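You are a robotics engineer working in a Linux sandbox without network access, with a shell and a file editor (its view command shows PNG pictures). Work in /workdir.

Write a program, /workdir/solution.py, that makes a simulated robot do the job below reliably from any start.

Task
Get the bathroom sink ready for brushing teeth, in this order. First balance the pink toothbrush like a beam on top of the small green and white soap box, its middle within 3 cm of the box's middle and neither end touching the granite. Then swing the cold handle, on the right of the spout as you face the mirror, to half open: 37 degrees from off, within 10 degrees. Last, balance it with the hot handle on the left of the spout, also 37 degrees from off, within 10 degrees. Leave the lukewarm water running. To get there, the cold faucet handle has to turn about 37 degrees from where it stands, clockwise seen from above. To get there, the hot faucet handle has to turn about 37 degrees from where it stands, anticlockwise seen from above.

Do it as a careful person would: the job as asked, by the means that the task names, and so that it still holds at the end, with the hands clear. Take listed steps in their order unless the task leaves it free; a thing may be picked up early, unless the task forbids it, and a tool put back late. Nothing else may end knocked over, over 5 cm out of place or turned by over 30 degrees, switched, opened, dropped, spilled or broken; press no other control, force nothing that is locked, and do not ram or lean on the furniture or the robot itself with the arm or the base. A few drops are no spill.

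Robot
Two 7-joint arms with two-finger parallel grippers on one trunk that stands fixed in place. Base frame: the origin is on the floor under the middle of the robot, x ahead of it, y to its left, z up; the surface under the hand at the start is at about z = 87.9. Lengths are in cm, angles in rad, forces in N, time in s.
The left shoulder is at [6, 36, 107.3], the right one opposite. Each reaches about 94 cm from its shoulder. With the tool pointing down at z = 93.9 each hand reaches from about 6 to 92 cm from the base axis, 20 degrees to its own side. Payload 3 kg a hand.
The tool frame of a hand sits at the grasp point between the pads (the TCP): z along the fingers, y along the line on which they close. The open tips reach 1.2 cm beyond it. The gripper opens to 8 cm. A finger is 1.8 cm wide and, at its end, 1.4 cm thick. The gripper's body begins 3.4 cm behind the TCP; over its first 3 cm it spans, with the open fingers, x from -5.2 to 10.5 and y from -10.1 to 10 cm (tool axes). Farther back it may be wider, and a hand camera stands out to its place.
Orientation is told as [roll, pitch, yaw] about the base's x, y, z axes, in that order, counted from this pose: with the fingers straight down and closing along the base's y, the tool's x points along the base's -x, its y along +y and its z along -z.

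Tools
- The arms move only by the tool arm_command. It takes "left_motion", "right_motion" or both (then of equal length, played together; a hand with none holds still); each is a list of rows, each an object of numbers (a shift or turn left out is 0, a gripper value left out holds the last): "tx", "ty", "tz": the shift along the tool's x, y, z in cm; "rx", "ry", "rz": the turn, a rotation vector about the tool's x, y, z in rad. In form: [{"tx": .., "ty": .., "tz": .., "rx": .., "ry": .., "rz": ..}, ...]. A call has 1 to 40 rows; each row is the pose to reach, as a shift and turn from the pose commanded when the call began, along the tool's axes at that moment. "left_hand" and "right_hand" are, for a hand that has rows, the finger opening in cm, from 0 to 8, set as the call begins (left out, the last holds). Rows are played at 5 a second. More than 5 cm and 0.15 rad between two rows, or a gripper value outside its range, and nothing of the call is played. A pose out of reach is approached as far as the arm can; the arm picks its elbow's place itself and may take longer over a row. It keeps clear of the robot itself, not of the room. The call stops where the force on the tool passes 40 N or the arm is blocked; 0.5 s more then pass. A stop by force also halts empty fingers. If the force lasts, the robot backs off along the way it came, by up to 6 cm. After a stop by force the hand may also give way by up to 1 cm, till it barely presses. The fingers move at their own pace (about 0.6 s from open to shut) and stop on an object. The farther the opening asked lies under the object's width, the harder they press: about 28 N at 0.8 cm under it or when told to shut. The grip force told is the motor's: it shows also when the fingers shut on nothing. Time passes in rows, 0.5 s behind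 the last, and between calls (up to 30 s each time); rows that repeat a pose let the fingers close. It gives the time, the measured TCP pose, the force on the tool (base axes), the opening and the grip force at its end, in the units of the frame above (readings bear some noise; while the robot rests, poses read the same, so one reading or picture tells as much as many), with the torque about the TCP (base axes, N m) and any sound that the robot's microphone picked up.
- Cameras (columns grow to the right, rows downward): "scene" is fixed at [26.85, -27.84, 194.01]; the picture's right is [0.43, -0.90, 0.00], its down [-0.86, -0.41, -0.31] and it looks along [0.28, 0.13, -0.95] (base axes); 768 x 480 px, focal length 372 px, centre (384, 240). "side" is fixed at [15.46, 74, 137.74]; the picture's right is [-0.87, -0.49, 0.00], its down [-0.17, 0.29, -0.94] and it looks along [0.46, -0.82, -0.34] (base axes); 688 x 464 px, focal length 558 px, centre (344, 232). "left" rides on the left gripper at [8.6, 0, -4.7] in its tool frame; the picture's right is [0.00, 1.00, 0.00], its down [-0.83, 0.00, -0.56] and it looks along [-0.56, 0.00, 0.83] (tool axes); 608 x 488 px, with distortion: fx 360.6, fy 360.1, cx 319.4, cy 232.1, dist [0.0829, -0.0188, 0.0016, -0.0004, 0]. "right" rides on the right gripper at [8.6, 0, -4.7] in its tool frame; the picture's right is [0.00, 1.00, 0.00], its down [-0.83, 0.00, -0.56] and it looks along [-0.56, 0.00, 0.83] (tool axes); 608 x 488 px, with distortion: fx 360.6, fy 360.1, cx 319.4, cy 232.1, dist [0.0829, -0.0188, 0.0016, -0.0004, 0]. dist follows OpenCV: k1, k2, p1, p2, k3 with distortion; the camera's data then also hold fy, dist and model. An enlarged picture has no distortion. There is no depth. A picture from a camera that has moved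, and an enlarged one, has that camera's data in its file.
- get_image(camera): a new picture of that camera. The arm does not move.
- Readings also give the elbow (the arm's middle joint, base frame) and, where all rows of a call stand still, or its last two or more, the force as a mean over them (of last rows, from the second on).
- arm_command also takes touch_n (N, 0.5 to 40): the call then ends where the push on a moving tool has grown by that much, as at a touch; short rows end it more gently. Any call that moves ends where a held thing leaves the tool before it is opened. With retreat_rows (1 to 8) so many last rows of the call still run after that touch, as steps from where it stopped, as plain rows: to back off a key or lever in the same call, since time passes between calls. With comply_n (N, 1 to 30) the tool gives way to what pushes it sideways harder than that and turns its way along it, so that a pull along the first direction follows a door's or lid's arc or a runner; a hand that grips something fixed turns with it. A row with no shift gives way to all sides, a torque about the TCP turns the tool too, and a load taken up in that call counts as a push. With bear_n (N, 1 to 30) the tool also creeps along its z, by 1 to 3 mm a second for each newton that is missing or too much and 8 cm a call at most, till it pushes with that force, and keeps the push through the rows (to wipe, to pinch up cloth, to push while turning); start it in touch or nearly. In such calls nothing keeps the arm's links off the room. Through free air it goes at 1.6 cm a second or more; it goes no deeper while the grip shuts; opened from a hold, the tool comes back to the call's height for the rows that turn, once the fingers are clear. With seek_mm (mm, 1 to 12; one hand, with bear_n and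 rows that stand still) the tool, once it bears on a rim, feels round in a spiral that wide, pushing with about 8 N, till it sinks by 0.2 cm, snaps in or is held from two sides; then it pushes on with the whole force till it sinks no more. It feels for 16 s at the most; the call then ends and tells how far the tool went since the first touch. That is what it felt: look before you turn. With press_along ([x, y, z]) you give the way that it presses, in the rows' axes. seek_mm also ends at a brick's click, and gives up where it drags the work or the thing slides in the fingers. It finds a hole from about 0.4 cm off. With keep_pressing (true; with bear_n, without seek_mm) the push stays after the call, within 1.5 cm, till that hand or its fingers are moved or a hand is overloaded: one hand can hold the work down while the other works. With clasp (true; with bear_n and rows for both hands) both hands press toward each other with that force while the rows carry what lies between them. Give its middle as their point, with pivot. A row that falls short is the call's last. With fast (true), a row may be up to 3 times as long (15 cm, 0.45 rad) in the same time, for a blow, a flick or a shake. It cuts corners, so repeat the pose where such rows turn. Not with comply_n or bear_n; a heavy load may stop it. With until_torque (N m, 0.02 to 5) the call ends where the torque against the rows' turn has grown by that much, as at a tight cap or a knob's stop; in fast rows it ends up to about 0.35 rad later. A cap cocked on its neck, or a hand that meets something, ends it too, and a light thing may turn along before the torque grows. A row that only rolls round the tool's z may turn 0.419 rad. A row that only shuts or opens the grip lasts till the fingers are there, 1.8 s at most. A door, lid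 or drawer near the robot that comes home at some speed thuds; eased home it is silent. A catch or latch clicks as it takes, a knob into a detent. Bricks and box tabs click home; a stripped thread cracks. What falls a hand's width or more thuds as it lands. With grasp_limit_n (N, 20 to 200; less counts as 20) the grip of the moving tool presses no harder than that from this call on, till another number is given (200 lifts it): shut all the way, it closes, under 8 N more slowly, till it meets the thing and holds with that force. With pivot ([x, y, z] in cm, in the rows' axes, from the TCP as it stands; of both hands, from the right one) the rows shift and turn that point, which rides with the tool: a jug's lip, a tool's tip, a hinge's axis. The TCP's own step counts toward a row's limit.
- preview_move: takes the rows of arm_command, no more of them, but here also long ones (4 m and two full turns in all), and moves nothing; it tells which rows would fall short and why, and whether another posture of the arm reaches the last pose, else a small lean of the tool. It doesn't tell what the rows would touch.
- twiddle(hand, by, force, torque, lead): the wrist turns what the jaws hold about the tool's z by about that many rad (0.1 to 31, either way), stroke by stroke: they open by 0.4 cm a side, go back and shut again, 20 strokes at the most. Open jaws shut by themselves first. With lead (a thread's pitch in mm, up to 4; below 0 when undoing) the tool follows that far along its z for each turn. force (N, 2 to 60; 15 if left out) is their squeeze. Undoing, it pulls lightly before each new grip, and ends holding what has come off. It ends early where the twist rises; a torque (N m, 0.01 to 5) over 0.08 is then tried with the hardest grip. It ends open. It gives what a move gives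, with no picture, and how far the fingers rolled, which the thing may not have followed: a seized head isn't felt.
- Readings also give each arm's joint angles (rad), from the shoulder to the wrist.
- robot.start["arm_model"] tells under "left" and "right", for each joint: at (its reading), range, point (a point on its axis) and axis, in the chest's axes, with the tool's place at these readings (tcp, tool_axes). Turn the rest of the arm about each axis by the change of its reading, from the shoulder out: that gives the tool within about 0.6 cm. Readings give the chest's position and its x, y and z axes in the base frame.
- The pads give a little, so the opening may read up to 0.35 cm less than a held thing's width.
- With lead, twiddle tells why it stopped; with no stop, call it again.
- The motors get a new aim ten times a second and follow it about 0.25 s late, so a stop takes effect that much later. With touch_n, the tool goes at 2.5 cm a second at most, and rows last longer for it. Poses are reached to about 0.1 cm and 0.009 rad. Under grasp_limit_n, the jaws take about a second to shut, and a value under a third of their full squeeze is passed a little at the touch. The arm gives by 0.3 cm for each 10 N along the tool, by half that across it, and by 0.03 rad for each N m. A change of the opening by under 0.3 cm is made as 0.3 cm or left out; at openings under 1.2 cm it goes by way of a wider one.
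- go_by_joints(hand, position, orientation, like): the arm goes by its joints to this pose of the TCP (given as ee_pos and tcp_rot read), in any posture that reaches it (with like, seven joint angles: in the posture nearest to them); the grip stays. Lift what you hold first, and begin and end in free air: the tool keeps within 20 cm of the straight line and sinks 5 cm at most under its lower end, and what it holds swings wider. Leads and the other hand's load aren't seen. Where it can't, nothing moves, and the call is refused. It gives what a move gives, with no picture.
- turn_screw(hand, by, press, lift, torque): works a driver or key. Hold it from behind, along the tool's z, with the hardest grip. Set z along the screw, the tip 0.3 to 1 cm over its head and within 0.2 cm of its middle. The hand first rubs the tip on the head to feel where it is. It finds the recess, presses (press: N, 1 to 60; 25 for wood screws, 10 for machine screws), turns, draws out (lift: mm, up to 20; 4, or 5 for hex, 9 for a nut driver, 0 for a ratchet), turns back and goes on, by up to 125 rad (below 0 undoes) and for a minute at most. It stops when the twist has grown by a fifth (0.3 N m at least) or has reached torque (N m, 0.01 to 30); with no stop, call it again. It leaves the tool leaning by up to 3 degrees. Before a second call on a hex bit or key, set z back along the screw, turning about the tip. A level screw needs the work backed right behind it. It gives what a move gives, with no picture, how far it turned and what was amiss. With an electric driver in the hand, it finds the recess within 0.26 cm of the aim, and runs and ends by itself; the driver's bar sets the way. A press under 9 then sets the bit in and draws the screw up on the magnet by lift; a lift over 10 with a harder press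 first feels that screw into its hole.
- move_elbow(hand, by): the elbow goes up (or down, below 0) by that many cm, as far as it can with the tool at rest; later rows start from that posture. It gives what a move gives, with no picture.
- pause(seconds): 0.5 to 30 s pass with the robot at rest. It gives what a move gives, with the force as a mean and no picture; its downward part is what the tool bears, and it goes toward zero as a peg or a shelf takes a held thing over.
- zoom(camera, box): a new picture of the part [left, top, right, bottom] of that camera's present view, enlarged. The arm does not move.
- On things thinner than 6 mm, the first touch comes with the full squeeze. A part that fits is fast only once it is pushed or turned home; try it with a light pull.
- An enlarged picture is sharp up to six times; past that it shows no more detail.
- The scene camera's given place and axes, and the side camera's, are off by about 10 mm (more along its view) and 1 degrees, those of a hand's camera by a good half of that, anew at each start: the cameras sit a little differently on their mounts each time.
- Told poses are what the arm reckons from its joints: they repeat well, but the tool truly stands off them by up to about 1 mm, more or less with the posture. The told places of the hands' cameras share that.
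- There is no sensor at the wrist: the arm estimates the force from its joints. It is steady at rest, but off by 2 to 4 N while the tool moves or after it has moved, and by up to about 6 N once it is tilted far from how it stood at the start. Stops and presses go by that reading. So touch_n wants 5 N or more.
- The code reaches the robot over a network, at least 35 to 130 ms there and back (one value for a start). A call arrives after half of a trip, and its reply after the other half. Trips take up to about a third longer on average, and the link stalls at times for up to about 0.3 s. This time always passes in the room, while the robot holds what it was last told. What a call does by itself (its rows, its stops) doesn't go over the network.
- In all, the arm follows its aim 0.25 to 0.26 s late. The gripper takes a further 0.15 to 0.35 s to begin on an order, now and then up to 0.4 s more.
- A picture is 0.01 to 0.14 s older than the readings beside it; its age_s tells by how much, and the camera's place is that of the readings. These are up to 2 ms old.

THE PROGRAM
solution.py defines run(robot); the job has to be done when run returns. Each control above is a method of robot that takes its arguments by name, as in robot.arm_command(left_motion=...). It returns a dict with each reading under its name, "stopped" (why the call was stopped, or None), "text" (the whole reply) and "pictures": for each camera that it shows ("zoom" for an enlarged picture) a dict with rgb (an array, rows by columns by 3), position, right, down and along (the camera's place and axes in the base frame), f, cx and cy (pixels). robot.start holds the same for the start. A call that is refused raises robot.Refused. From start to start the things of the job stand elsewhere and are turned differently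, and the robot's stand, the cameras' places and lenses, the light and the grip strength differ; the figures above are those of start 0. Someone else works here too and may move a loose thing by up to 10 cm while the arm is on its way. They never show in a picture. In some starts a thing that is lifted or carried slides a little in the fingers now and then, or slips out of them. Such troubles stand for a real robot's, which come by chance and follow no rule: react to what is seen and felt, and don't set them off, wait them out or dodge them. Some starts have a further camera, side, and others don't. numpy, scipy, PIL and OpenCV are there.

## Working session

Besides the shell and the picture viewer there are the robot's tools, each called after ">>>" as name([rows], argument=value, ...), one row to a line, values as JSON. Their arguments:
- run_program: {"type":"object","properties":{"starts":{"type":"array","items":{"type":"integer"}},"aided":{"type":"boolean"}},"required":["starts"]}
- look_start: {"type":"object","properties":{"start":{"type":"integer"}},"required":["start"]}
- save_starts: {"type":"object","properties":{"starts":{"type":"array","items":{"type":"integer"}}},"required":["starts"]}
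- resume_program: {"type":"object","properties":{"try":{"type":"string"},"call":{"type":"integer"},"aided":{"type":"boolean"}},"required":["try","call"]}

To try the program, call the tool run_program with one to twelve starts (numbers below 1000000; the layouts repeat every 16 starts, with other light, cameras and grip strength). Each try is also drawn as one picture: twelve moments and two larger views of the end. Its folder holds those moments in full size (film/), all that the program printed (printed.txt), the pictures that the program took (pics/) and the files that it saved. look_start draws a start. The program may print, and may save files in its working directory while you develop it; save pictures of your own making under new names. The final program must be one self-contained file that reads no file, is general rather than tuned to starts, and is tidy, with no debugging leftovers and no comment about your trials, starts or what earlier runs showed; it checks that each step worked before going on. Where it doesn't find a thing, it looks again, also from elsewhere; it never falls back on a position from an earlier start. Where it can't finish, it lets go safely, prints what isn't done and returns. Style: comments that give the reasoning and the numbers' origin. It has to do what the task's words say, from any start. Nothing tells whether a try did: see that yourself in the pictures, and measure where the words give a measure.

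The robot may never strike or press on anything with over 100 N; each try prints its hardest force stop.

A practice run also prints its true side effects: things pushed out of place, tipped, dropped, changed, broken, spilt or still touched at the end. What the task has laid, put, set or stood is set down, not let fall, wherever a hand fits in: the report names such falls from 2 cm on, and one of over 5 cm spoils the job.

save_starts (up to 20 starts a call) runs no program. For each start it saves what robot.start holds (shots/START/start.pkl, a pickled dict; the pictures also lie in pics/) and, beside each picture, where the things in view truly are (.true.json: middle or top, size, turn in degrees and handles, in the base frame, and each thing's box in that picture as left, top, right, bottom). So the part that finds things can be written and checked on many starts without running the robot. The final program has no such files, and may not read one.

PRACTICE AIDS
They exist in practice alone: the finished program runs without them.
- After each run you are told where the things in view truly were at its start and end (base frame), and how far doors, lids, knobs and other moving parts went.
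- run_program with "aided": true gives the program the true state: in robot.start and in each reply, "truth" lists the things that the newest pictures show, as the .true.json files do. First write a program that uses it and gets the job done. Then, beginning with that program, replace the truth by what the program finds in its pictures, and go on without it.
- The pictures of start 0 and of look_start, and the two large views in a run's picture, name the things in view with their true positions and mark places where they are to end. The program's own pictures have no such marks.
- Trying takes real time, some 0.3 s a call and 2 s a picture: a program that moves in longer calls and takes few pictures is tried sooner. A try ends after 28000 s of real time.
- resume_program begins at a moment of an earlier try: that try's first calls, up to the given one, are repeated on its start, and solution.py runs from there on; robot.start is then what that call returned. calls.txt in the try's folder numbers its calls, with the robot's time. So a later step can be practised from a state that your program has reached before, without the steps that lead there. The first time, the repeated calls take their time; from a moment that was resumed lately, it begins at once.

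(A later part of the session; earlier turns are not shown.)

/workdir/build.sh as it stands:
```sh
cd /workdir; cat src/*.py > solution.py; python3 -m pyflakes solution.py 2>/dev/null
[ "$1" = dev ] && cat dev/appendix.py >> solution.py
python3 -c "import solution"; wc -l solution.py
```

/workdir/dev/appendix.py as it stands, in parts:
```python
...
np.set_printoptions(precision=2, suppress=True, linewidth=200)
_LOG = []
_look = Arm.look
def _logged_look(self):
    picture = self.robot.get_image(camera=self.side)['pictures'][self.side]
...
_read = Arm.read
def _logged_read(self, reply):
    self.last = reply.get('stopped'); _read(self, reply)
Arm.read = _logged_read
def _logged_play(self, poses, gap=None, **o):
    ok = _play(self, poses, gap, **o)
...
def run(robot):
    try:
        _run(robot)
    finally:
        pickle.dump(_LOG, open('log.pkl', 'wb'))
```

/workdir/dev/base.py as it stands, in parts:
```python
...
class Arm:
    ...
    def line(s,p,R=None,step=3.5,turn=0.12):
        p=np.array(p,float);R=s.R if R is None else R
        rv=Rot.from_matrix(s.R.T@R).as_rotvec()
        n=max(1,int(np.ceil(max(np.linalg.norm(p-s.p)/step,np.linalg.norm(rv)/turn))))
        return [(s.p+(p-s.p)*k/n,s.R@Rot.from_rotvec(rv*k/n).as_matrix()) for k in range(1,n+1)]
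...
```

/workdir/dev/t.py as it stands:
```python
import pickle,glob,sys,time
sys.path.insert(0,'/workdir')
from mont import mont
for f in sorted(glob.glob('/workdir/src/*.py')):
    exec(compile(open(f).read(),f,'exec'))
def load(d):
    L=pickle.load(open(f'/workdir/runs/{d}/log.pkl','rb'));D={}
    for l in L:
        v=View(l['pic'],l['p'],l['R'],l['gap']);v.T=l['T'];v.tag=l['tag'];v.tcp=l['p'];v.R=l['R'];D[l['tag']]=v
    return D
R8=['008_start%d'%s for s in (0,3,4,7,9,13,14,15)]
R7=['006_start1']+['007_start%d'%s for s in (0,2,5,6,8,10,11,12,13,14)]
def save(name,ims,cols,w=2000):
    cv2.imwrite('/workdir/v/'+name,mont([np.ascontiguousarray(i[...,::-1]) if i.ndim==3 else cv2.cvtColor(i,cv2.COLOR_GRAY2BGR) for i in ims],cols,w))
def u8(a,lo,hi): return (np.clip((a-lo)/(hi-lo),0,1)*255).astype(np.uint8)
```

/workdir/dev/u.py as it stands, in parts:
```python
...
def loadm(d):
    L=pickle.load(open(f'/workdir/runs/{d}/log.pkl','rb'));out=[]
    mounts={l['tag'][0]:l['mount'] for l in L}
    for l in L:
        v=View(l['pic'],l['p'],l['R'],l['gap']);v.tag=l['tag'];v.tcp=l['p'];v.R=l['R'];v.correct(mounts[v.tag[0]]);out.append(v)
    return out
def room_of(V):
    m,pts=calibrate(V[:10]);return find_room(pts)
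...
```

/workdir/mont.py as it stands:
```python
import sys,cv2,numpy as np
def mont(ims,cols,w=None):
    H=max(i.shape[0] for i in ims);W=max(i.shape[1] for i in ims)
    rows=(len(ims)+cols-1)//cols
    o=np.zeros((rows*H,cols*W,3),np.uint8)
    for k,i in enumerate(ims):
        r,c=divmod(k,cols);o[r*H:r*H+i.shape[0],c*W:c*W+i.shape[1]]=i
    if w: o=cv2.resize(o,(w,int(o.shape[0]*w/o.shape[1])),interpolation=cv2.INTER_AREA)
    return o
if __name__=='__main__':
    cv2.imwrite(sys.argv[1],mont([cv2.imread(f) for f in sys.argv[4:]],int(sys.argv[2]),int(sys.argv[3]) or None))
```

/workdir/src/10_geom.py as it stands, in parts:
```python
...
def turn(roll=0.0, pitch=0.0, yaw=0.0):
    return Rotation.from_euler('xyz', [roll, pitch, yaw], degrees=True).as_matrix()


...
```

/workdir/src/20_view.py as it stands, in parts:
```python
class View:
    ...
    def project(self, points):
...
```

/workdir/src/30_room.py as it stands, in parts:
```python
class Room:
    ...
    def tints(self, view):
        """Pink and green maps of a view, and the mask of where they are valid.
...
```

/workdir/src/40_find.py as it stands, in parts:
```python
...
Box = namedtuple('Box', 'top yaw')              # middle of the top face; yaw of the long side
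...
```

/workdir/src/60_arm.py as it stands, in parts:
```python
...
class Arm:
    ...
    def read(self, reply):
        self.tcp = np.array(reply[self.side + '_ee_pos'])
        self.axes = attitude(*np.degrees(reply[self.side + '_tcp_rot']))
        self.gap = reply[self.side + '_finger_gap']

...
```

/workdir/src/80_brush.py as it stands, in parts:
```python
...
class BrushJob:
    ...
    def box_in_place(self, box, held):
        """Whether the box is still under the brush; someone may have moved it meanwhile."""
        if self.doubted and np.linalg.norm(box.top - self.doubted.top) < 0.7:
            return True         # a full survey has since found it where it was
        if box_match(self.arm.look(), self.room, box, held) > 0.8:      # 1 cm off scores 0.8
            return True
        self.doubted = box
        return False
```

View /workdir/runs/012_start46/film.png

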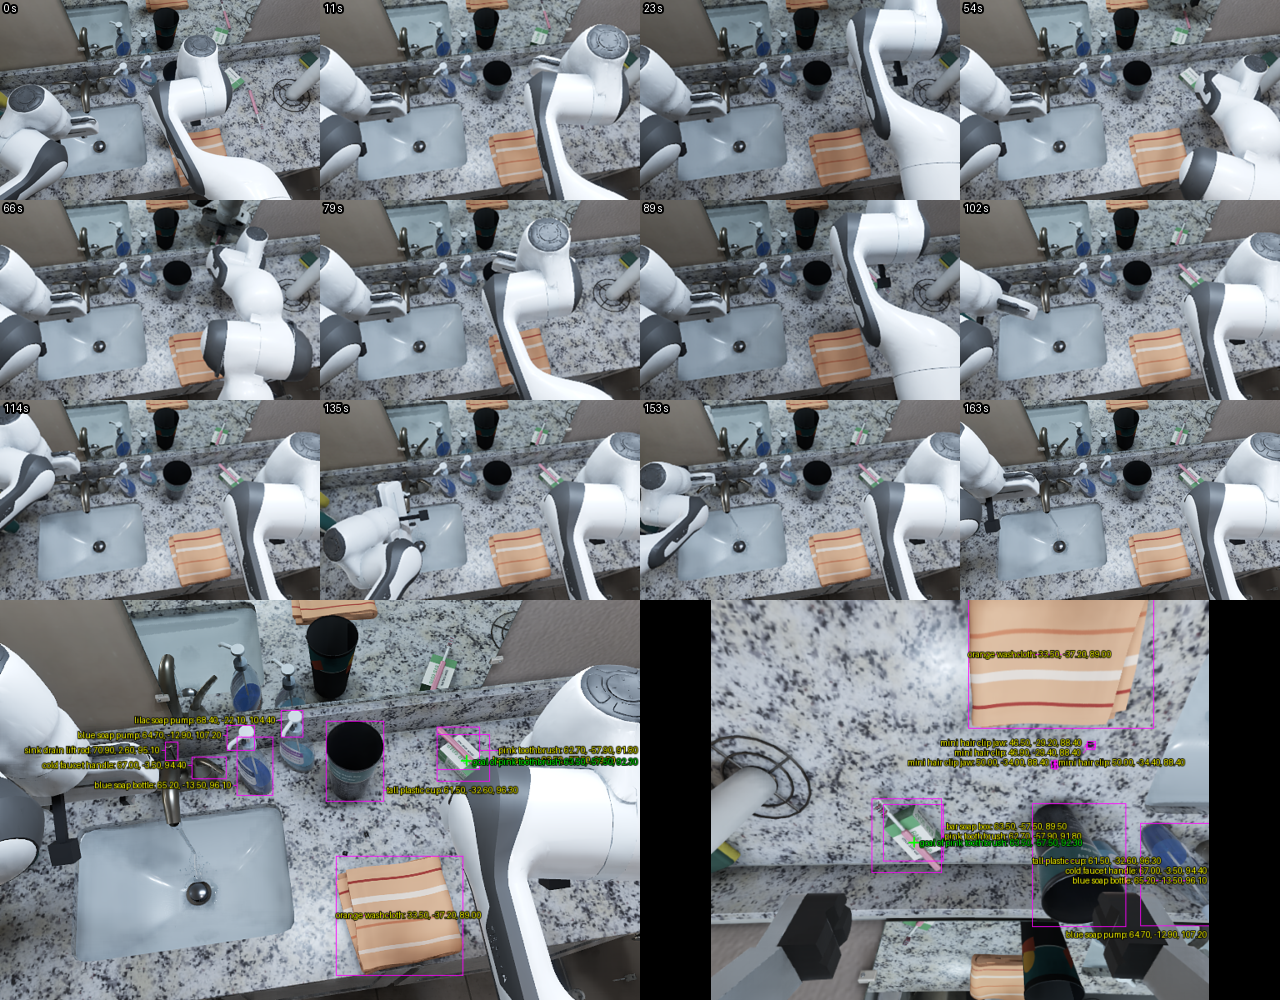

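```bash
cd /workdir; cat > dev/t18.py <<'EOF'
exec(open('/workdir/dev/u.py').read())
V=loadm('012_start44');room=room_of(V)
box=Box(np.array([71.27,-38.06,91.04]),168)
v=V[27];p,g,val=room.tints(v)
def draw(v,box):
    im=v.rgb.copy()
    C=np.array(list(itertools.product((-4.5,4.5),(-3,3),(-3.2,0))))@turn(yaw=box.yaw).T+box.top
    P=v.project(C).astype(int)
    for i,j in itertools.combinations(range(8),2):
        if bin(i^j).count('1')==1: cv2.line(im,tuple(P[i]),tuple(P[j]),(255,0,0),1)
    return im
save('a.png',[V[26].rgb,draw(v,box),u8(g,0,1)//2+u8(val,0,1)//4],3,1500)
EOF
python3 dev/t18.py; ls runs/012_start46/film
```

```text
00_0s.png
01_11s.png
02_23s.png
03_54s.png
04_66s.png
05_79s.png
06_89s.png
07_102s.png
08_114s.png
09_135s.png
10_153s.png
11_163s.png
```

View /workdir/v/a.png

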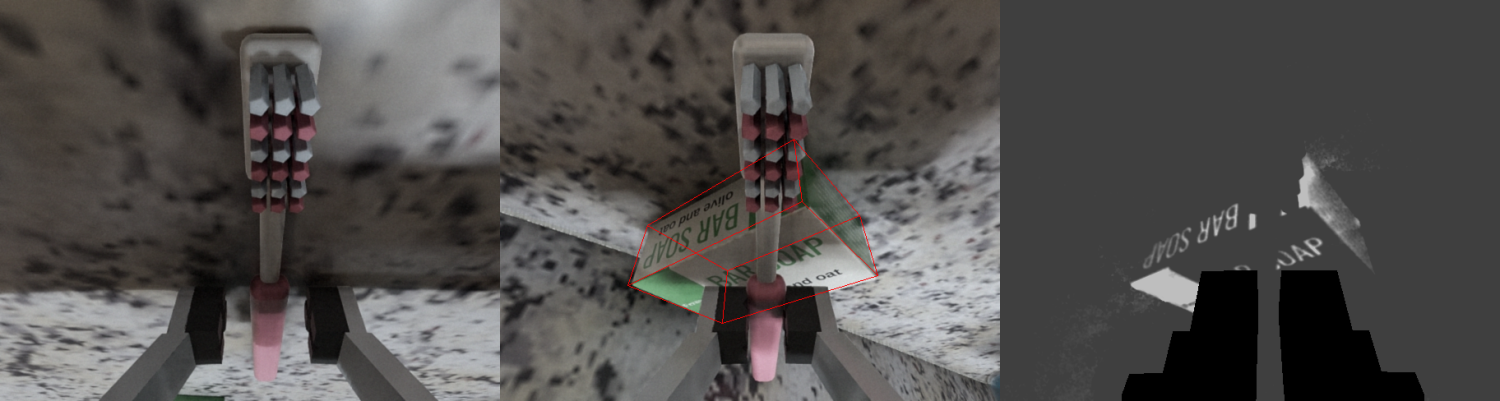

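```bash
cd /workdir; sed -i 's/held) > 0.8:      # 1 cm off scores 0.8/held) > 0.7:      # about 1.5 cm off/' src/80_brush.py
python3 - <<'EOF'
s=open('/workdir/dev/appendix.py').read()
s=s.replace("    self.last = reply.get('stopped'); _read(self, reply)\n","    self.last = reply.get('stopped'); _read(self, reply)\n    _POSES.append((self.side, self.tcp, self.axes, np.array(reply[self.side + '_elbow']), np.array(reply[self.side + '_joint angles']), np.array(reply[self.side + '_ft_force'])))\n")
s=s.replace("_LOG = []\n","_LOG = []\n_POSES = []\n")
s=s.replace("        pickle.dump(_LOG, open('log.pkl', 'wb'))\n","        pickle.dump(_LOG, open('log.pkl', 'wb')); pickle.dump(_POSES, open('poses.pkl', 'wb'))\n        print('elbow out', [max(abs(p[3][1]) for p in _POSES if p[0] == s) for s in ('right', 'left')])\n")
open('/workdir/dev/appendix.py','w').write(s)
EOF
sh build.sh dev; ls shots | tr '\n' ' '; ls shots/14/pics; python3 mont.py v/a.png 2 1500 shots/14/pics/000_scene.png shots/14/pics/000_side.png $(ls runs/012_start46/pics/*_left.png | sed -n '2p;6p')
```

```text
1112 solution.py
0 1 10 11 12 13 14 15 2 3 4 5 6 7 8 9 000_left.json
000_left.png
000_left.true.json
000_right.json
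000_right.png
000_right.true.json
000_scene.json
000_scene.png
000_scene.true.json
000_side.json
000_side.png
000_side.true.json
```

>>> run_program(starts=[46])

```text
start 46: the program ran to its end; ended at 214 s after 139 calls; force stops 0; side effects: none; picture: runs/013_start46/film.png
truly, at the start (base frame, cm): pink toothbrush middle [48.9, -64.3, 88.6], turned -180.0 degrees; bar soap box middle [63.5, -57.5, 89.5], turned 30.0 degrees; cold faucet handle middle [67.7, -3.8, 94.4], turned to 0.0 degrees (shut 0.0, open 75.0); hot faucet handle middle [67.7, 9.0, 94.4], turned to 0.0 degrees (shut 0.0, open 75.0); tall plastic cup middle [61.5, -32.6, 96.3], turned -125.0 degrees; mini hair clip middle [46.9, -29.4, 88.4], turned -110.0 degrees; mini hair clip jaw middle [46.5, -29.2, 88.4], turned to -0.0 degrees (shut 0.0, open 55.0); mini hair clip jaw middle [50.0, -34.0, 88.4], turned to -0.0 degrees (shut 0.0, open 55.0); mini hair clip middle [50.0, -34.4, 88.4], turned -170.0 degrees; lilac soap pump middle [68.4, -22.1, 104.4], slid to -0.0 (shut 0.0, open 1.3); blue soap pump middle [64.7, -12.9, 107.2], slid to -0.0 (shut 0.0, open 1.3); orange washcloth middle [33.5, -37.2, 89.0], its own corners [[42.5, -27.1, 88.2], [40.9, -26.8, 88.7], [40.9, -26.5, 89.3], [42.6, -28.7, 89.7]], 27% lying open; bathroom spray trigger middle [54.3, 31.8, 108.7], turned to -0.0 degrees (shut 0.0, open 22.0); lilac soap bottle middle [69.0, -22.6, 94.7], turned -130.0 degrees; blue soap bottle middle [65.2, -13.5, 96.1], turned -145.0 degrees; sink drain lift rod middle [70.9, 2.6, 95.1], slid to -0.0 (shut 0.0, open 2.4)
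truly, at the end (base frame, cm): pink toothbrush middle [62.8, -58.0, 91.8], turned -147.0 degrees; bar soap box middle [63.5, -57.5, 89.5], turned 30.0 degrees; cold faucet handle middle [67.0, -3.5, 94.4], turned to 38.3 degrees (shut 0.0, open 75.0); hot faucet handle middle [67.0, 8.7, 94.4], turned to 36.9 degrees (shut 0.0, open 75.0); bathroom spray trigger middle [54.3, 31.8, 108.7], turned to -0.0 degrees (shut 0.0, open 22.0); orange washcloth middle [33.5, -37.2, 89.0], its own corners [[42.5, -27.1, 88.2], [40.9, -26.8, 88.7], [40.9, -26.5, 89.3], [42.6, -28.7, 89.7]], 27% lying open; blue soap pump middle [64.7, -12.9, 107.2], slid to -0.0 (shut 0.0, open 1.3); tall plastic cup middle [61.5, -32.6, 96.3], turned -125.0 degrees; mini hair clip middle [50.0, -34.4, 88.4], turned -170.0 degrees; mini hair clip jaw middle [50.0, -34.0, 88.4], turned to -0.0 degrees (shut 0.0, open 55.0); mini hair clip jaw middle [46.5, -29.2, 88.4], turned to -0.0 degrees (shut 0.0, open 55.0); mini hair clip middle [46.9, -29.4, 88.4], turned -110.0 degrees; paper towel roll middle [53.4, -81.4, 102.3], turned -180.0 degrees
truly, parts that move: cold faucet handle turns from 0 (shut) to 75 (open) degrees: 0 at the start, 0 to 38.3 on the way, 38.3 at the end; hot faucet handle turns from 0 (shut) to 75 (open) degrees: 0 at the start, 0 to 36.9 on the way, 36.9 at the end; mini hair clip jaw turns from 0 (shut) to 55 (open) degrees: -0 at the start, -0 to -0 on the way, -0 at the end; mini hair clip jaw turns from 0 (shut) to 55 (open) degrees: -0 at the start, -0 to -0 on the way, -0 at the end; lilac soap pump slides from 0 (shut) to 13 (open) mm: -0 at the start, -0 to -0 on the way, -0 at the end; blue soap pump slides from 0 (shut) to 13 (open) mm: -0 at the start, -0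 to -0 on the way, -0 at the end; bathroom spray trigger turns from 0 (shut) to 22 (open) degrees: -0 at the start, -0 to -0 on the way, -0 at the end; sink drain lift rod slides from 0 (shut) to 24 (open) mm: -0 at the start, -0 to -0 on the way, -0 at the end
[10] find_brush Brush[ 48.94 -64.33  88.39] h-0.1 p-0.0
[10] find_box Box[ 63.6  -57.54  91.14] 30
[12] plan 0.16 Grip0.6 z[ 0.  0. -1.] cam-1 Brush[ 62.84 -57.92  91.59] h29.9 p0.0 True
[13] pick None
[23] find_brush Brush[ 47.74 -56.24  88.39] h2.7 p-0.0
[23] find_box Box[ 63.6  -57.54  91.14] 30
[25] plan 0.16 Grip0.6 z[ 0.21  0.   -0.98] cam-1 Brush[ 62.84 -57.92  91.59] h32.7 p0.0 True
[27] pick Brush[ 47.74 -56.25  88.39] h2.7 p-0.0
[28] box_match 1.00
[38] find_brush Brush[ 63.03 -58.    91.59] h32.6 p-0.0
[38] find_box Box[ 63.6  -57.54  91.14] 30
elbow out [np.float64(44.22), np.float64(40.39)]
```

```bash
cd /workdir; python3 - <<'EOF'
import pickle,numpy as np
np.set_printoptions(precision=1,suppress=True,linewidth=200)
P=pickle.load(open('runs/013_start46/poses.pkl','rb'))
for s,t,R,e,j,f in P:
    if s=='left': print(t,e,j,f)
EOF
tail -22 runs/012_start46/calls.txt | tr '\n' ';'
```

```text
[ 40.8   5.  110.5] [  4.7  35.3 139.9] [ 0.6 -0.3  0.2  2.3  0.   1.1  0.7] [0. 0. 0.]
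[ 40.7   5.  114.5] [  4.1  35.7 139.9] [ 0.6 -0.3  0.2  2.2  0.   1.2  0.7] [ 1.8 -0.6 -1. ]
[ 40.7   4.9 125. ] [  4.2  35.6 139.9] [ 0.5 -0.3  0.2  1.9  0.   1.5  0.7] [-0.4  0.5 -0.9]
[ 36.   8. 125.] [  3.6  36.4 139.9] [ 0.5 -0.3  0.1  1.9  0.2  1.7  0.6] [-0.1  0.4 -1.1]
[ 36.    2.  124.9] [  6.5  34.  139.9] [ 0.6 -0.2  0.2  1.8  0.2  1.7  0.7] [0.8 0.8 0.3]
[ 47.3  11.7 125. ] [  2.4  37.7 139.7] [ 0.5 -0.4  0.   2.1 -0.   1.3  0.1] [ 1.  -1.2 -0.5]
[ 44.7   6.2 125. ] [  2.7  36.9 139.8] [ 0.5 -0.4  0.1  2.  -0.   1.2  0.2] [ 1.1 -2.4 -0.7]
[ 40.7  -2.3 125. ] [  8.5  32.  139.6] [ 0.5 -0.1  0.3  1.7  0.1  1.5  1.2] [ 1.9  0.2 -1. ]
[ 43.2  -7.8 125. ] [ 13.4  28.6 138.2] [0.5 0.1 0.3 1.5 0.  1.6 1.3] [ 0.7  0.7 -0.9]
[ 51.    2.  125.1] [ 16.   29.7 137.8] [0.4 0.1 0.2 1.4 0.1 1.7 0.6] [ 0.5  0.9 -0.9]
[ 51.   -4.1 125. ] [ 19.   26.9 135.8] [0.5 0.3 0.3 1.3 0.  1.7 0.7] [-0.1  1.1 -0.6]
[ 58.9  -3.4 115.7] [ 21.3  26.5 134.5] [ 0.4  0.3  0.2  1.4 -0.1  1.4  0.7] [ 0.3 -1.  -1.1]
[ 58.7   8.6 115.8] [ 16.3  31.2 137.9] [ 0.3  0.1  0.2  1.7 -0.   1.3  0.5] [ 0.6 -2.2 -2. ]
[ 50.9  -2.2 111.8] [  7.4  31.7 139.6] [ 0.2 -0.2  0.5  2.4  0.1  0.1  2.1] [ 4.8 -4.  -1. ]
[ 61.3  -6.1 100.3] [ 10.4  12.4 129.4] [-1.4 -0.7  2.1  2.   1.5  0.4  1.1] [ 4.1 -4.2 -1. ]
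[65.1 -7.6 95.9] [ 13.8   9.6 124.9] [-1.6 -0.8  2.2  1.8  1.6  0.4  1. ] [ 3.9 -3.3 -1.5]
[61.5 -7.2 96. ] [ 11.7  10.7 127.1] [-1.5 -0.8  2.2  1.9  1.7  0.4  1. ] [ 5.4 -6.2 -0.5]
[61.9 -7.4 96.3] [ 11.9  10.7 127.1] [-1.5 -0.8  2.2  1.9  1.6  0.4  1. ] [ 2.7 -4.4 -2. ]
[ 58.   -5.9 100.7] [  8.5  13.9 131.2] [-1.3 -0.6  2.   2.   1.5  0.3  1.1] [ 3.7 -4.2 -1.9]
[ 47.7  -1.9 112.2] [ -4.   22.  135.1] [-0.5 -0.6  1.2  2.4  1.1  0.4  1.4] [ 4.1 -4.4 -1.7]
[ 58.8  -3.4 115.7] [ 15.8  17.5 132.4] [-1.7 -0.5  2.   1.4  0.5  1.5  0.4] [ 2.2 -1.4 -1.4]
[ 58.8   8.7 115.8] [ 13.4  24.9 137.1] [-1.5 -0.3  1.9  1.7  0.3  1.3  0.3] [ 0.9 -1.8 -1.1]
[ 61.3  13.  118.8] [ 14.   40.4 138.7] [-1.5  0.3  2.   2.  -0.6  0.9  0.8] [ 2.2 -1.7 -2.9]
[ 67.2  13.  104. ] [ 15.7  22.4 135.4] [-1.7 -0.4  2.1  2.   0.3  0.5  0.2] [ 2.6 -0.7 -1.4]
[69.3 13.  98.5] [ 18.9  20.  132.7] [-1.9 -0.5  2.3  2.   0.4  0.4  0.1] [ 2.4 -1.7 -0.5]
[66.  12.9 98.2] [ 16.8  20.7 134.1] [-1.8 -0.4  2.2  2.1  0.4  0.4  0.2] [ 2.9 -2.4 -2.4]
[66.5 13.3 98.4] [ 17.   20.8 134.1] [-1.8 -0.4  2.2  2.1  0.4  0.4  0.1] [ 1.7 -3.5 -2.8]
[ 64.2  13.4 104. ] [ 13.7  24.3 136.8] [-1.6 -0.3  1.9  2.2  0.2  0.5  0.3] [ 1.9 -3.2 -2.8]
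[ 58.4  13.3 118.8] [  4.1  25.5 138.2] [-0.7 -0.4  1.   2.1  0.2  0.8  0.2] [ 3.1 -2.  -3.3]
[ 58.7  -3.3 115.7] [ 26.7  32.1 132.3] [-0.2  0.6  1.1  1.4 -0.5  1.5  0.9] [ 1.7  0.  -0.8]
[ 58.8   8.7 115.8] [ 20.1  37.2 136.7] [-0.7  0.3  1.3  1.7 -0.3  1.4  0.7] [ 0.4 -1.3 -0.3]
[ 58.8   8.7 119.8] [ 19.9  36.7 136.8] [-0.7  0.3  1.3  1.6 -0.3  1.5  0.7] [ 0.6 -0.8 -0.3]
[ 58.8   8.8 125. ] [ 20.8  36.3 136.4] [-0.6  0.3  1.3  1.4 -0.3  1.6  0.7] [ 1.3 -0.3 -0.9]
[ 35.9   4.8 125.1] [ -6.6  23.6 134.7] [-0.4 -0.7  0.8  2.   0.5  1.7  0.3] [ 1.2  0.9 -0.4]
88 130.3 s arm_command;89 131.5 s arm_command;90 133.1 s arm_command;91 134.8 s arm_command;92 138.3 s arm_command;93 138.4 s get_image;94 140.1 s arm_command;95 140.2 s get_image;96 141.8 s arm_command;97 144.0 s arm_command;98 147.1 s arm_command;99 150.1 s arm_command;100 151.2 s arm_command;101 153.0 s arm_command;102 154.7 s arm_command;103 156.6 s arm_command;104 156.7 s get_image;105 158.2 s arm_command;106 158.3 s get_image;107 160.0 s arm_command;108 161.1 s arm_command;109 162.7 s arm_command;
```

View /workdir/v/a.png

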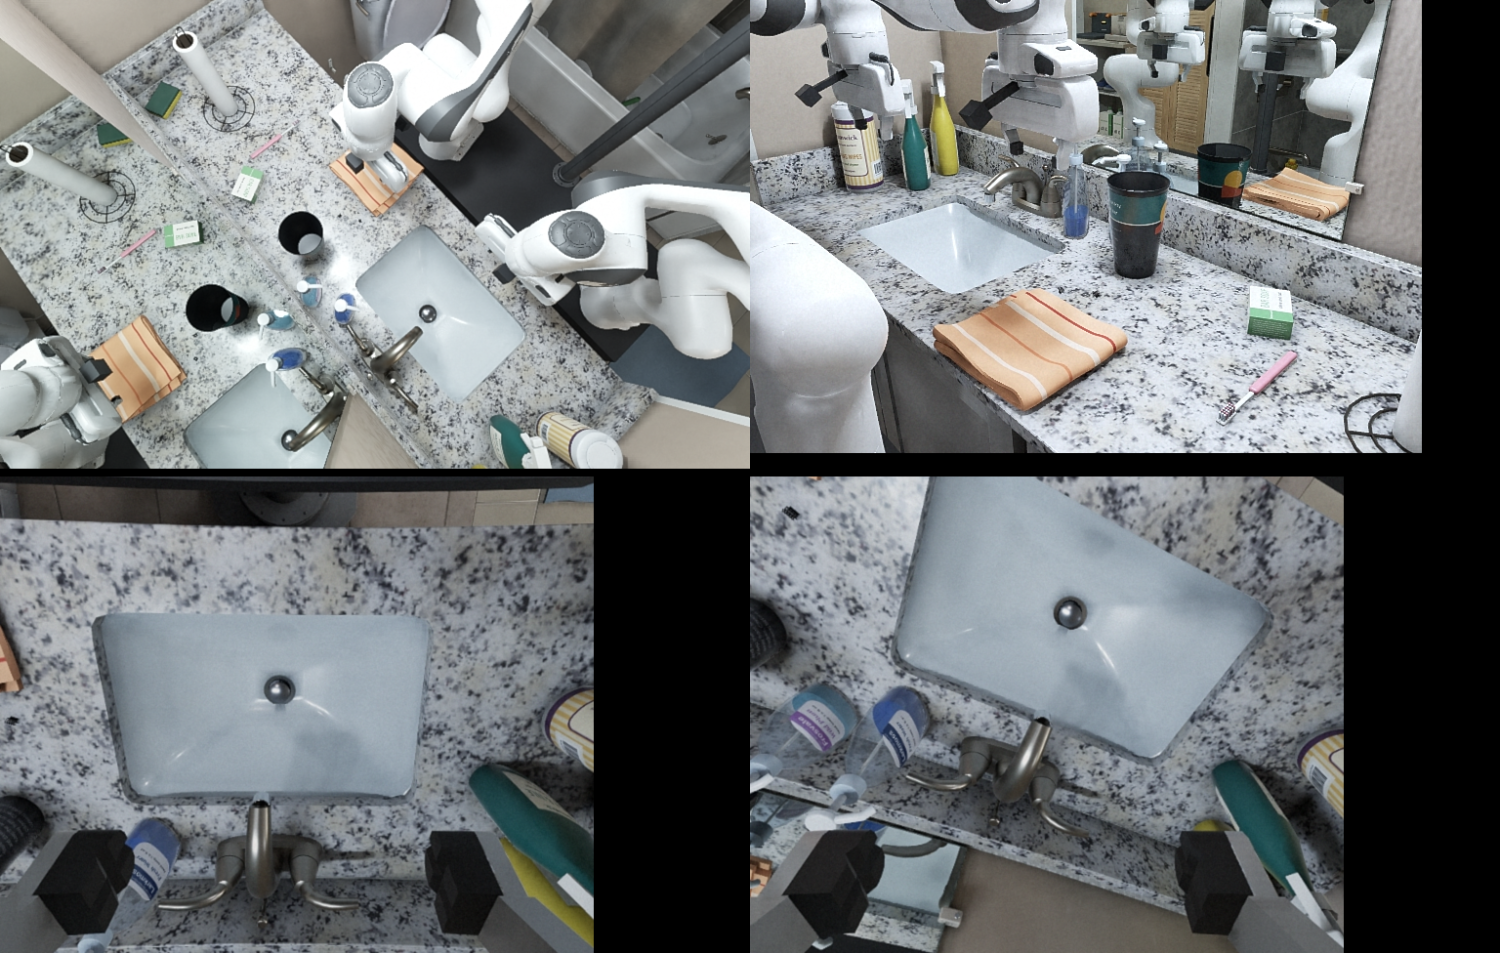

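```bash
cd /workdir; ls; cat build.sh; wc -l src/*.py; cat src/00_head.py src/05_const.py src/10_geom.py
```

```text
build.sh
dev
geo.py
lay.py
mont.py
pics
runs
shots
solution.py
src
start0
v
cd /workdir; cat src/*.py > solution.py; python3 -m pyflakes solution.py 2>/dev/null
[ "$1" = dev ] && cat dev/appendix.py >> solution.py
python3 -c "import solution"; wc -l solution.py
   15 src/00_head.py
   11 src/05_const.py
   38 src/10_geom.py
  136 src/20_view.py
   56 src/30_room.py
  161 src/40_find.py
   56 src/45_obst.py
   72 src/50_tap.py
  100 src/60_arm.py
  154 src/70_plan.py
  135 src/80_brush.py
  100 src/85_lever.py
   26 src/90_run.py
 1060 total
"""Balance the toothbrush on the soap box, then set both tap levers half open.

The right hand does the toothbrush, the left hand the levers. Every position
comes from the hand cameras. Lengths are in cm, angles in degrees unless a
name says otherwise, and positions are in the robot's base frame.
"""
import itertools
from collections import namedtuple

import cv2
import numpy as np
from scipy import ndimage
from scipy.optimize import least_squares, minimize
from scipy.spatial.transform import Rotation

# Sizes of the things, measured in calibrated hand-camera pictures.
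BOX_LENGTH, BOX_WIDTH, BOX_HEIGHT = 9.0, 6.0, 3.2
BAND_EDGE = -2.1            # its green band reaches from one end to here, from the middle
BRUSH_HALF = 9.1            # from the brush's middle to either end
HANDLE_LENGTH, HANDLE_WIDTH, HANDLE_THICK = 11.0, 1.25, 0.9
HANDLE_FROM = BRUSH_HALF - HANDLE_LENGTH        # where the handle begins, from the middle
HANDLE_AT = BRUSH_HALF - HANDLE_LENGTH / 2      # and its centre
WEIGHT_AT = 2.5             # the centre of mass lies this far towards the butt
SPLASH_HEIGHT = 10.4        # granite backsplash
MIRROR_BACK = 1.6           # the mirror's face behind the backsplash's

UP = np.array([0.0, 0.0, 1.0])
FINGERS_DOWN = np.diag([-1.0, 1.0, -1.0])   # tool axes at roll = pitch = yaw = 0
CAMERA_ON_HAND = np.array([8.6, 0, -4.7])   # tool frame, from the data sheet


class Unfinished(Exception):
    """A step could not be done; the message says why."""


def unit(vector):
    return np.asarray(vector, float) / np.linalg.norm(vector)


def turn(roll=0.0, pitch=0.0, yaw=0.0):
    return Rotation.from_euler('xyz', [roll, pitch, yaw], degrees=True).as_matrix()


def attitude(roll=0.0, pitch=0.0, yaw=0.0):
    """Tool axes. A negative pitch points the fingers away from the robot."""
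    return turn(roll, pitch, yaw) @ FINGERS_DOWN


def hand_boxes(gap):
    """The hand as boxes (x, y and z ranges, tool frame), the six finger boxes first.

    The sizes are the data sheet's, split up after pictures of the hand.
    """
    fingers = [((-1.0, 1.0), sorted((side * gap / 2, side * (gap / 2 + thick))), span)
               for side in (-1, 1)
               for thick, span in ((1.45, (-0.8, 1.2)), (1.9, (-1.8, -0.8)), (2.7, (-3.4, -1.8)))]
    return fingers + [((-2.3, 2.3), (-10.2, 10.2), (-5.5, -3.4)),       # palm, near edge
                      ((-3.1, 3.1), (-10.2, 10.2), (-11.0, -5.5)),      # palm
                      ((-5.3, -2.8), (-1.6, 1.6), (-9.2, -4.5)),        # bump on the palm
                      ((3.0, 11.2), (-1.8, 1.8), (-9.5, -4.5)),         # camera and stalk
                      ((-4.4, 4.4), (-10.0, 10.0), (-16.0, -11.0)),     # flange
                      ((-4.6, 4.6), (-4.6, 4.6), (-28.0, -16.0))]       # wrist
```

```bash
cd /workdir; cat src/60_arm.py src/85_lever.py src/90_run.py
```

```text
# The hands travel 37 cm over the counter (told to be at about 87.9), which clears
# the tallest thing on it, the 32 cm towel stand.
TRAVEL_Z = 125.0
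TOUCH = 7.0                 # N; the force reading drifts by up to 4 N on the move


class Arm:
    """One arm with its camera. Poses are (TCP, tool axes) in the base frame."""

    def __init__(self, robot, side):
        self.robot, self.side = robot, side
        self.mount = np.zeros(6)
        self.read(robot.start)
        self.start_y = self.tcp[1]
        model = robot.start['arm_model'][side]
        self.shoulder = np.add(robot.start['chest position'], model['point'][0])
        wrist = np.subtract(model['point'][5], model['tcp'])
        self.wrist_back = -wrist @ np.array(model['tool_axes'])[:, 2]
        self.wrist_aside = np.sqrt(wrist @ wrist - self.wrist_back ** 2)

    def read(self, reply):
        self.tcp = np.array(reply[self.side + '_ee_pos'])
        self.axes = attitude(*np.degrees(reply[self.side + '_tcp_rot']))
        self.gap = reply[self.side + '_finger_gap']

    def rows(self, poses):
        rows = [np.r_[(tcp - self.tcp) @ self.axes, Rotation.from_matrix(self.axes.T @ axes).as_rotvec()]
                for tcp, axes in poses]
        names = 'tx', 'ty', 'tz', 'rx', 'ry', 'rz'
        return {self.side + '_motion': [dict(zip(names, map(float, row))) for row in rows]}

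    def play(self, poses, gap=None, **options):
        """Go through the poses; True if the hand got to the last one unhindered."""
        if gap is not None:
            options[self.side + '_hand'] = gap
        for first in range(0, len(poses), 40):
            reply = self.robot.arm_command(**self.rows(poses[first:first + 40]), **options)
            self.read(reply)
            if reply['stopped']:
                return False
        return np.linalg.norm(self.tcp - poses[-1][0]) < 0.8

    def go(self, tcp, axes=None, step=3.5, **options):
        """Go in a straight line, `step` cm and at most 0.12 rad a row."""
        axes = self.axes if axes is None else axes
        angle = Rotation.from_matrix(self.axes.T @ axes).magnitude()
        count = int(max(np.linalg.norm(tcp - self.tcp) / step, angle / 0.12)) + 1
        poses = between((self.tcp, self.axes), (tcp, axes), count)
        return self.play(poses + poses[-1:], **options)     # the last row lets it settle

    def set_gap(self, gap):
        return self.play([(self.tcp, self.axes)] * 7, gap)  # the jaws take up to 1.4 s

    def rise_to(self, z):
        """Straight up, which is always free, and gently while still near the things."""
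        if z - self.tcp[2] > 8:
            self.go(self.tcp + 4 * UP, step=1.2)
        if z - self.tcp[2] > 0.5:
            self.go(np.r_[self.tcp[:2], z])

    def can_reach(self, poses):
        return 'short' not in self.robot.preview_move(**self.rows(poses))['text']

    def cramped(self, tcp, axes):
        """Whether the wrist would be nearer the shoulder than the folded elbow (20.5 cm) allows."""
        offset = tcp - self.wrist_back * axes[:, 2] - self.shoulder
        along = offset @ axes[:, 2]
        return np.hypot(np.sqrt(offset @ offset - along ** 2) - self.wrist_aside, along) < 23

    def look(self):
        picture = self.robot.get_image(camera=self.side)['pictures'][self.side]
        view = View(picture, self.tcp, self.axes, self.gap)
        view.correct(self.mount)
        return view

    def look_from(self, tcp, axes):
        if not self.go(tcp, axes, gap=8) and np.linalg.norm(self.tcp - tcp) > 6:
            raise Unfinished(f'the {self.side} hand was held up on its way to a viewpoint')
        return self.look()

    def stereo_look(self, x, y, pitch, yaw):
        """Two views 6 cm apart, from the travel height."""
        tcp, axes = np.array([x, y, TRAVEL_Z]), attitude(0, pitch, yaw)
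        return [self.look_from(tcp + shift * axes[:, 1], axes) for shift in (3, -3)]

    def calibrate(self, views):
        """Calibrate the camera on these views; returns the room as they show it, or None."""
        self.mount, points = calibrate(views)
        for view in views:
            view.correct(self.mount)
        return find_room(points)


def between(start, end, count):
    """`count` evenly spaced poses from just after `start` up to `end`."""
    twist = Rotation.from_matrix(start[1].T @ end[1]).as_rotvec()
    return [(start[0] + (end[0] - start[0]) * share, start[1] @ Rotation.from_rotvec(twist * share).as_matrix())
            for share in np.arange(1, count + 1) / count]


HALF_OPEN = 37.0
PUSH_AT = np.array([(-0.37, 4.9, 9.7), (-0.45, 5.9, 9.7)])      # on the lever, and farther out
LEVER_RADIUS = 0.55

# A fingertip goes in behind the lever and draws it forward; the lever stays where it is left.
# There are only 5 cm to the wall, and a soap bottle stands right of the tap. So the hand
# leans over the basin, and for the cold lever it reaches across the spout, wide open, and
# hooks with one finger. A model of hand, tap and bottle leaves 1.3 cm free all the way.
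# `finger` and `half` are the pushing part's centre and half thickness along the tool's y.
Hook = namedtuple('Hook', 'axes gap finger half way_out')
HOOKS = {COLD: Hook(attitude(-37.4, 20.8, 76.9), 8, -4.72, 0.72, unit([-0.9, 0.35, 1])),
         HOT: Hook(attitude(pitch=-25), 0, 0, 1.45, unit([-0.4, 0, 1]))}


class TapJob:
    """Steps two and three, by the left hand: swing a lever, then measure it."""

    def __init__(self, arm):
        self.arm = arm
        self.tap, self.grains = None, None

    def locate(self, wall_x):
        """Find the tap from the travel height, then more exactly from close by."""
        arm, views = self.arm, []
        for x, y, pitch, yaw in ((36, 0, 15, 0), (46, 4, -12, -25), (42, -10, 4, 25)):    # to calibrate
            views += arm.stereo_look(x, arm.start_y + y, pitch, yaw)
        places = arm.start_y + np.arange(-50, 40, 0.4)
        for y, yaw in ((-6, 0), (-14, -25), (2, 25), (-22, 0)):     # until the tap shows
            views += arm.stereo_look(wall_x - 22, arm.start_y + y, 8, yaw)
            room = arm.calibrate(views)
            self.tap = room and (find_tap(views, room, places) or find_tap(views[-2:], room, places))
            if self.tap:
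                close = self.close_looks()
                room = arm.calibrate(views + close) or room
                rough = (self.tap.origin - room.origin) @ room.axes[:, 1]
                self.tap = find_tap(close, room, rough + np.arange(-2, 2, 0.05))
                self.grains = [Grain(view) for view in close]
            if self.tap:
                return
            arm.rise_to(TRAVEL_Z)
        raise Unfinished('the tap was not found')

    def close_looks(self, height=28):
        """Both levers from above, from either side of the spout; the bottles reach 20 cm."""
        return [self.arm.look_from(self.tap.origin + self.tap.axes @ [-9, y, height], self.tap.axes @ FINGERS_DOWN)
                for y in (-6, 6)]

    def angle(self, side):
        """The lever's angle in the latest pictures, or in new ones if they do not tell."""
        for height in (31, 34, None):
            angle = self.tap.lever_angle(self.grains, side)
            if angle is not None:
                return angle
            if height:
                self.grains = [Grain(view) for view in self.close_looks(height)]
        raise Unfinished('the lever could not be made out')

    def hook_pose(self, side, angle, slack):
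        """The pose with the finger `slack` cm behind the lever standing at this angle."""
        hook = HOOKS[side]
        axes = self.tap.axes @ hook.axes
        contact, farther = self.tap.on_lever(side, angle, PUSH_AT)
        behind = unit(np.cross(farther - contact, axes[:, 2]))
        behind *= np.sign(behind @ self.tap.axes @ turn(yaw=side * angle)[:, 0])
        finger = abs(behind @ axes[:, :2]) @ [0.9, hook.half]       # its reach towards the lever
        return contact + (LEVER_RADIUS + finger + slack) * behind - hook.finger * axes[:, 1], axes

    def swing(self, side, start, end):
        """Draw the lever from one angle to another and leave the way the hand came."""
        arm, way_out = self.arm, self.tap.axes @ HOOKS[side].way_out
        tcp, axes = self.hook_pose(side, start, 0.6)
        if not arm.go(tcp + 22 * way_out, axes, gap=HOOKS[side].gap):
            return
        if arm.go(tcp + 6 * way_out, axes, step=2.5) and arm.go(tcp, axes, step=1, touch_n=TOUCH + 1):
            arc = [self.hook_pose(side, angle, 0) for angle in np.linspace(start, end, 11)]
            arm.play(arc + arc[-1:])
            reached = min(np.linspace(start, end, 41),
                          key=lambda angle: np.linalg.norm(self.hook_pose(side, angle, 0)[0] - arm.tcp))
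            arm.go(*self.hook_pose(side, reached, 0.7), step=0.4)
        arm.go(arm.tcp + 6 * way_out, axes, step=1.5)
        arm.go(arm.tcp + 16 * way_out, axes)

    def half_open(self, side):
        """The lever is only ever drawn forward (from the front the hand would meet the
        spout), so it is brought up to the angle, and nudged on if it stays short."""
        # The lever's give and play cost about a degree. Off reads a few degrees high,
        # as the backsplash's foot then runs along the lever in the picture.
        aim, angle = HALF_OPEN + 1, self.angle(side)
        for _ in range(4):
            if angle > HALF_OPEN - 5:
                break
            self.swing(side, angle - 1 if angle > 9 else 0, aim)
            self.grains = [Grain(view) for view in self.close_looks()]
            angle = self.angle(side)
            if angle > HALF_OPEN - 12:
                aim += HALF_OPEN - angle
        if abs(angle - HALF_OPEN) > 9:
            raise Unfinished(f'the lever stands at {angle:.0f} degrees')


def withdraw(arm, aside):
    """Up and back to the counter's front, clear of everything."""
    arm.rise_to(TRAVEL_Z)
    arm.go(np.array([36, arm.start_y + aside, TRAVEL_Z]), FINGERS_DOWN)


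def run(robot):
    right, left = Arm(robot, 'right'), Arm(robot, 'left')
    brush_job, tap_job = BrushJob(right), TapJob(left)
    to_do = ['balancing the toothbrush', 'half opening the cold lever', 'half opening the hot lever']
    try:
        right.rise_to(TRAVEL_Z)
        left.rise_to(TRAVEL_Z)
        brush_job.run()
        to_do.pop(0)
        withdraw(right, -15)
        tap_job.locate(brush_job.room.origin[0])
        tap_job.half_open(COLD)
        to_do.pop(0)
        tap_job.half_open(HOT)
        tap_job.half_open(COLD)     # only looks, unless the cold lever was disturbed
        withdraw(left, 0)
    except (Unfinished, robot.Refused) as problem:
        print(f'Not done: {", ".join(to_do)} ({problem}).')
        withdraw(right, -15)
        withdraw(left, 0)
```

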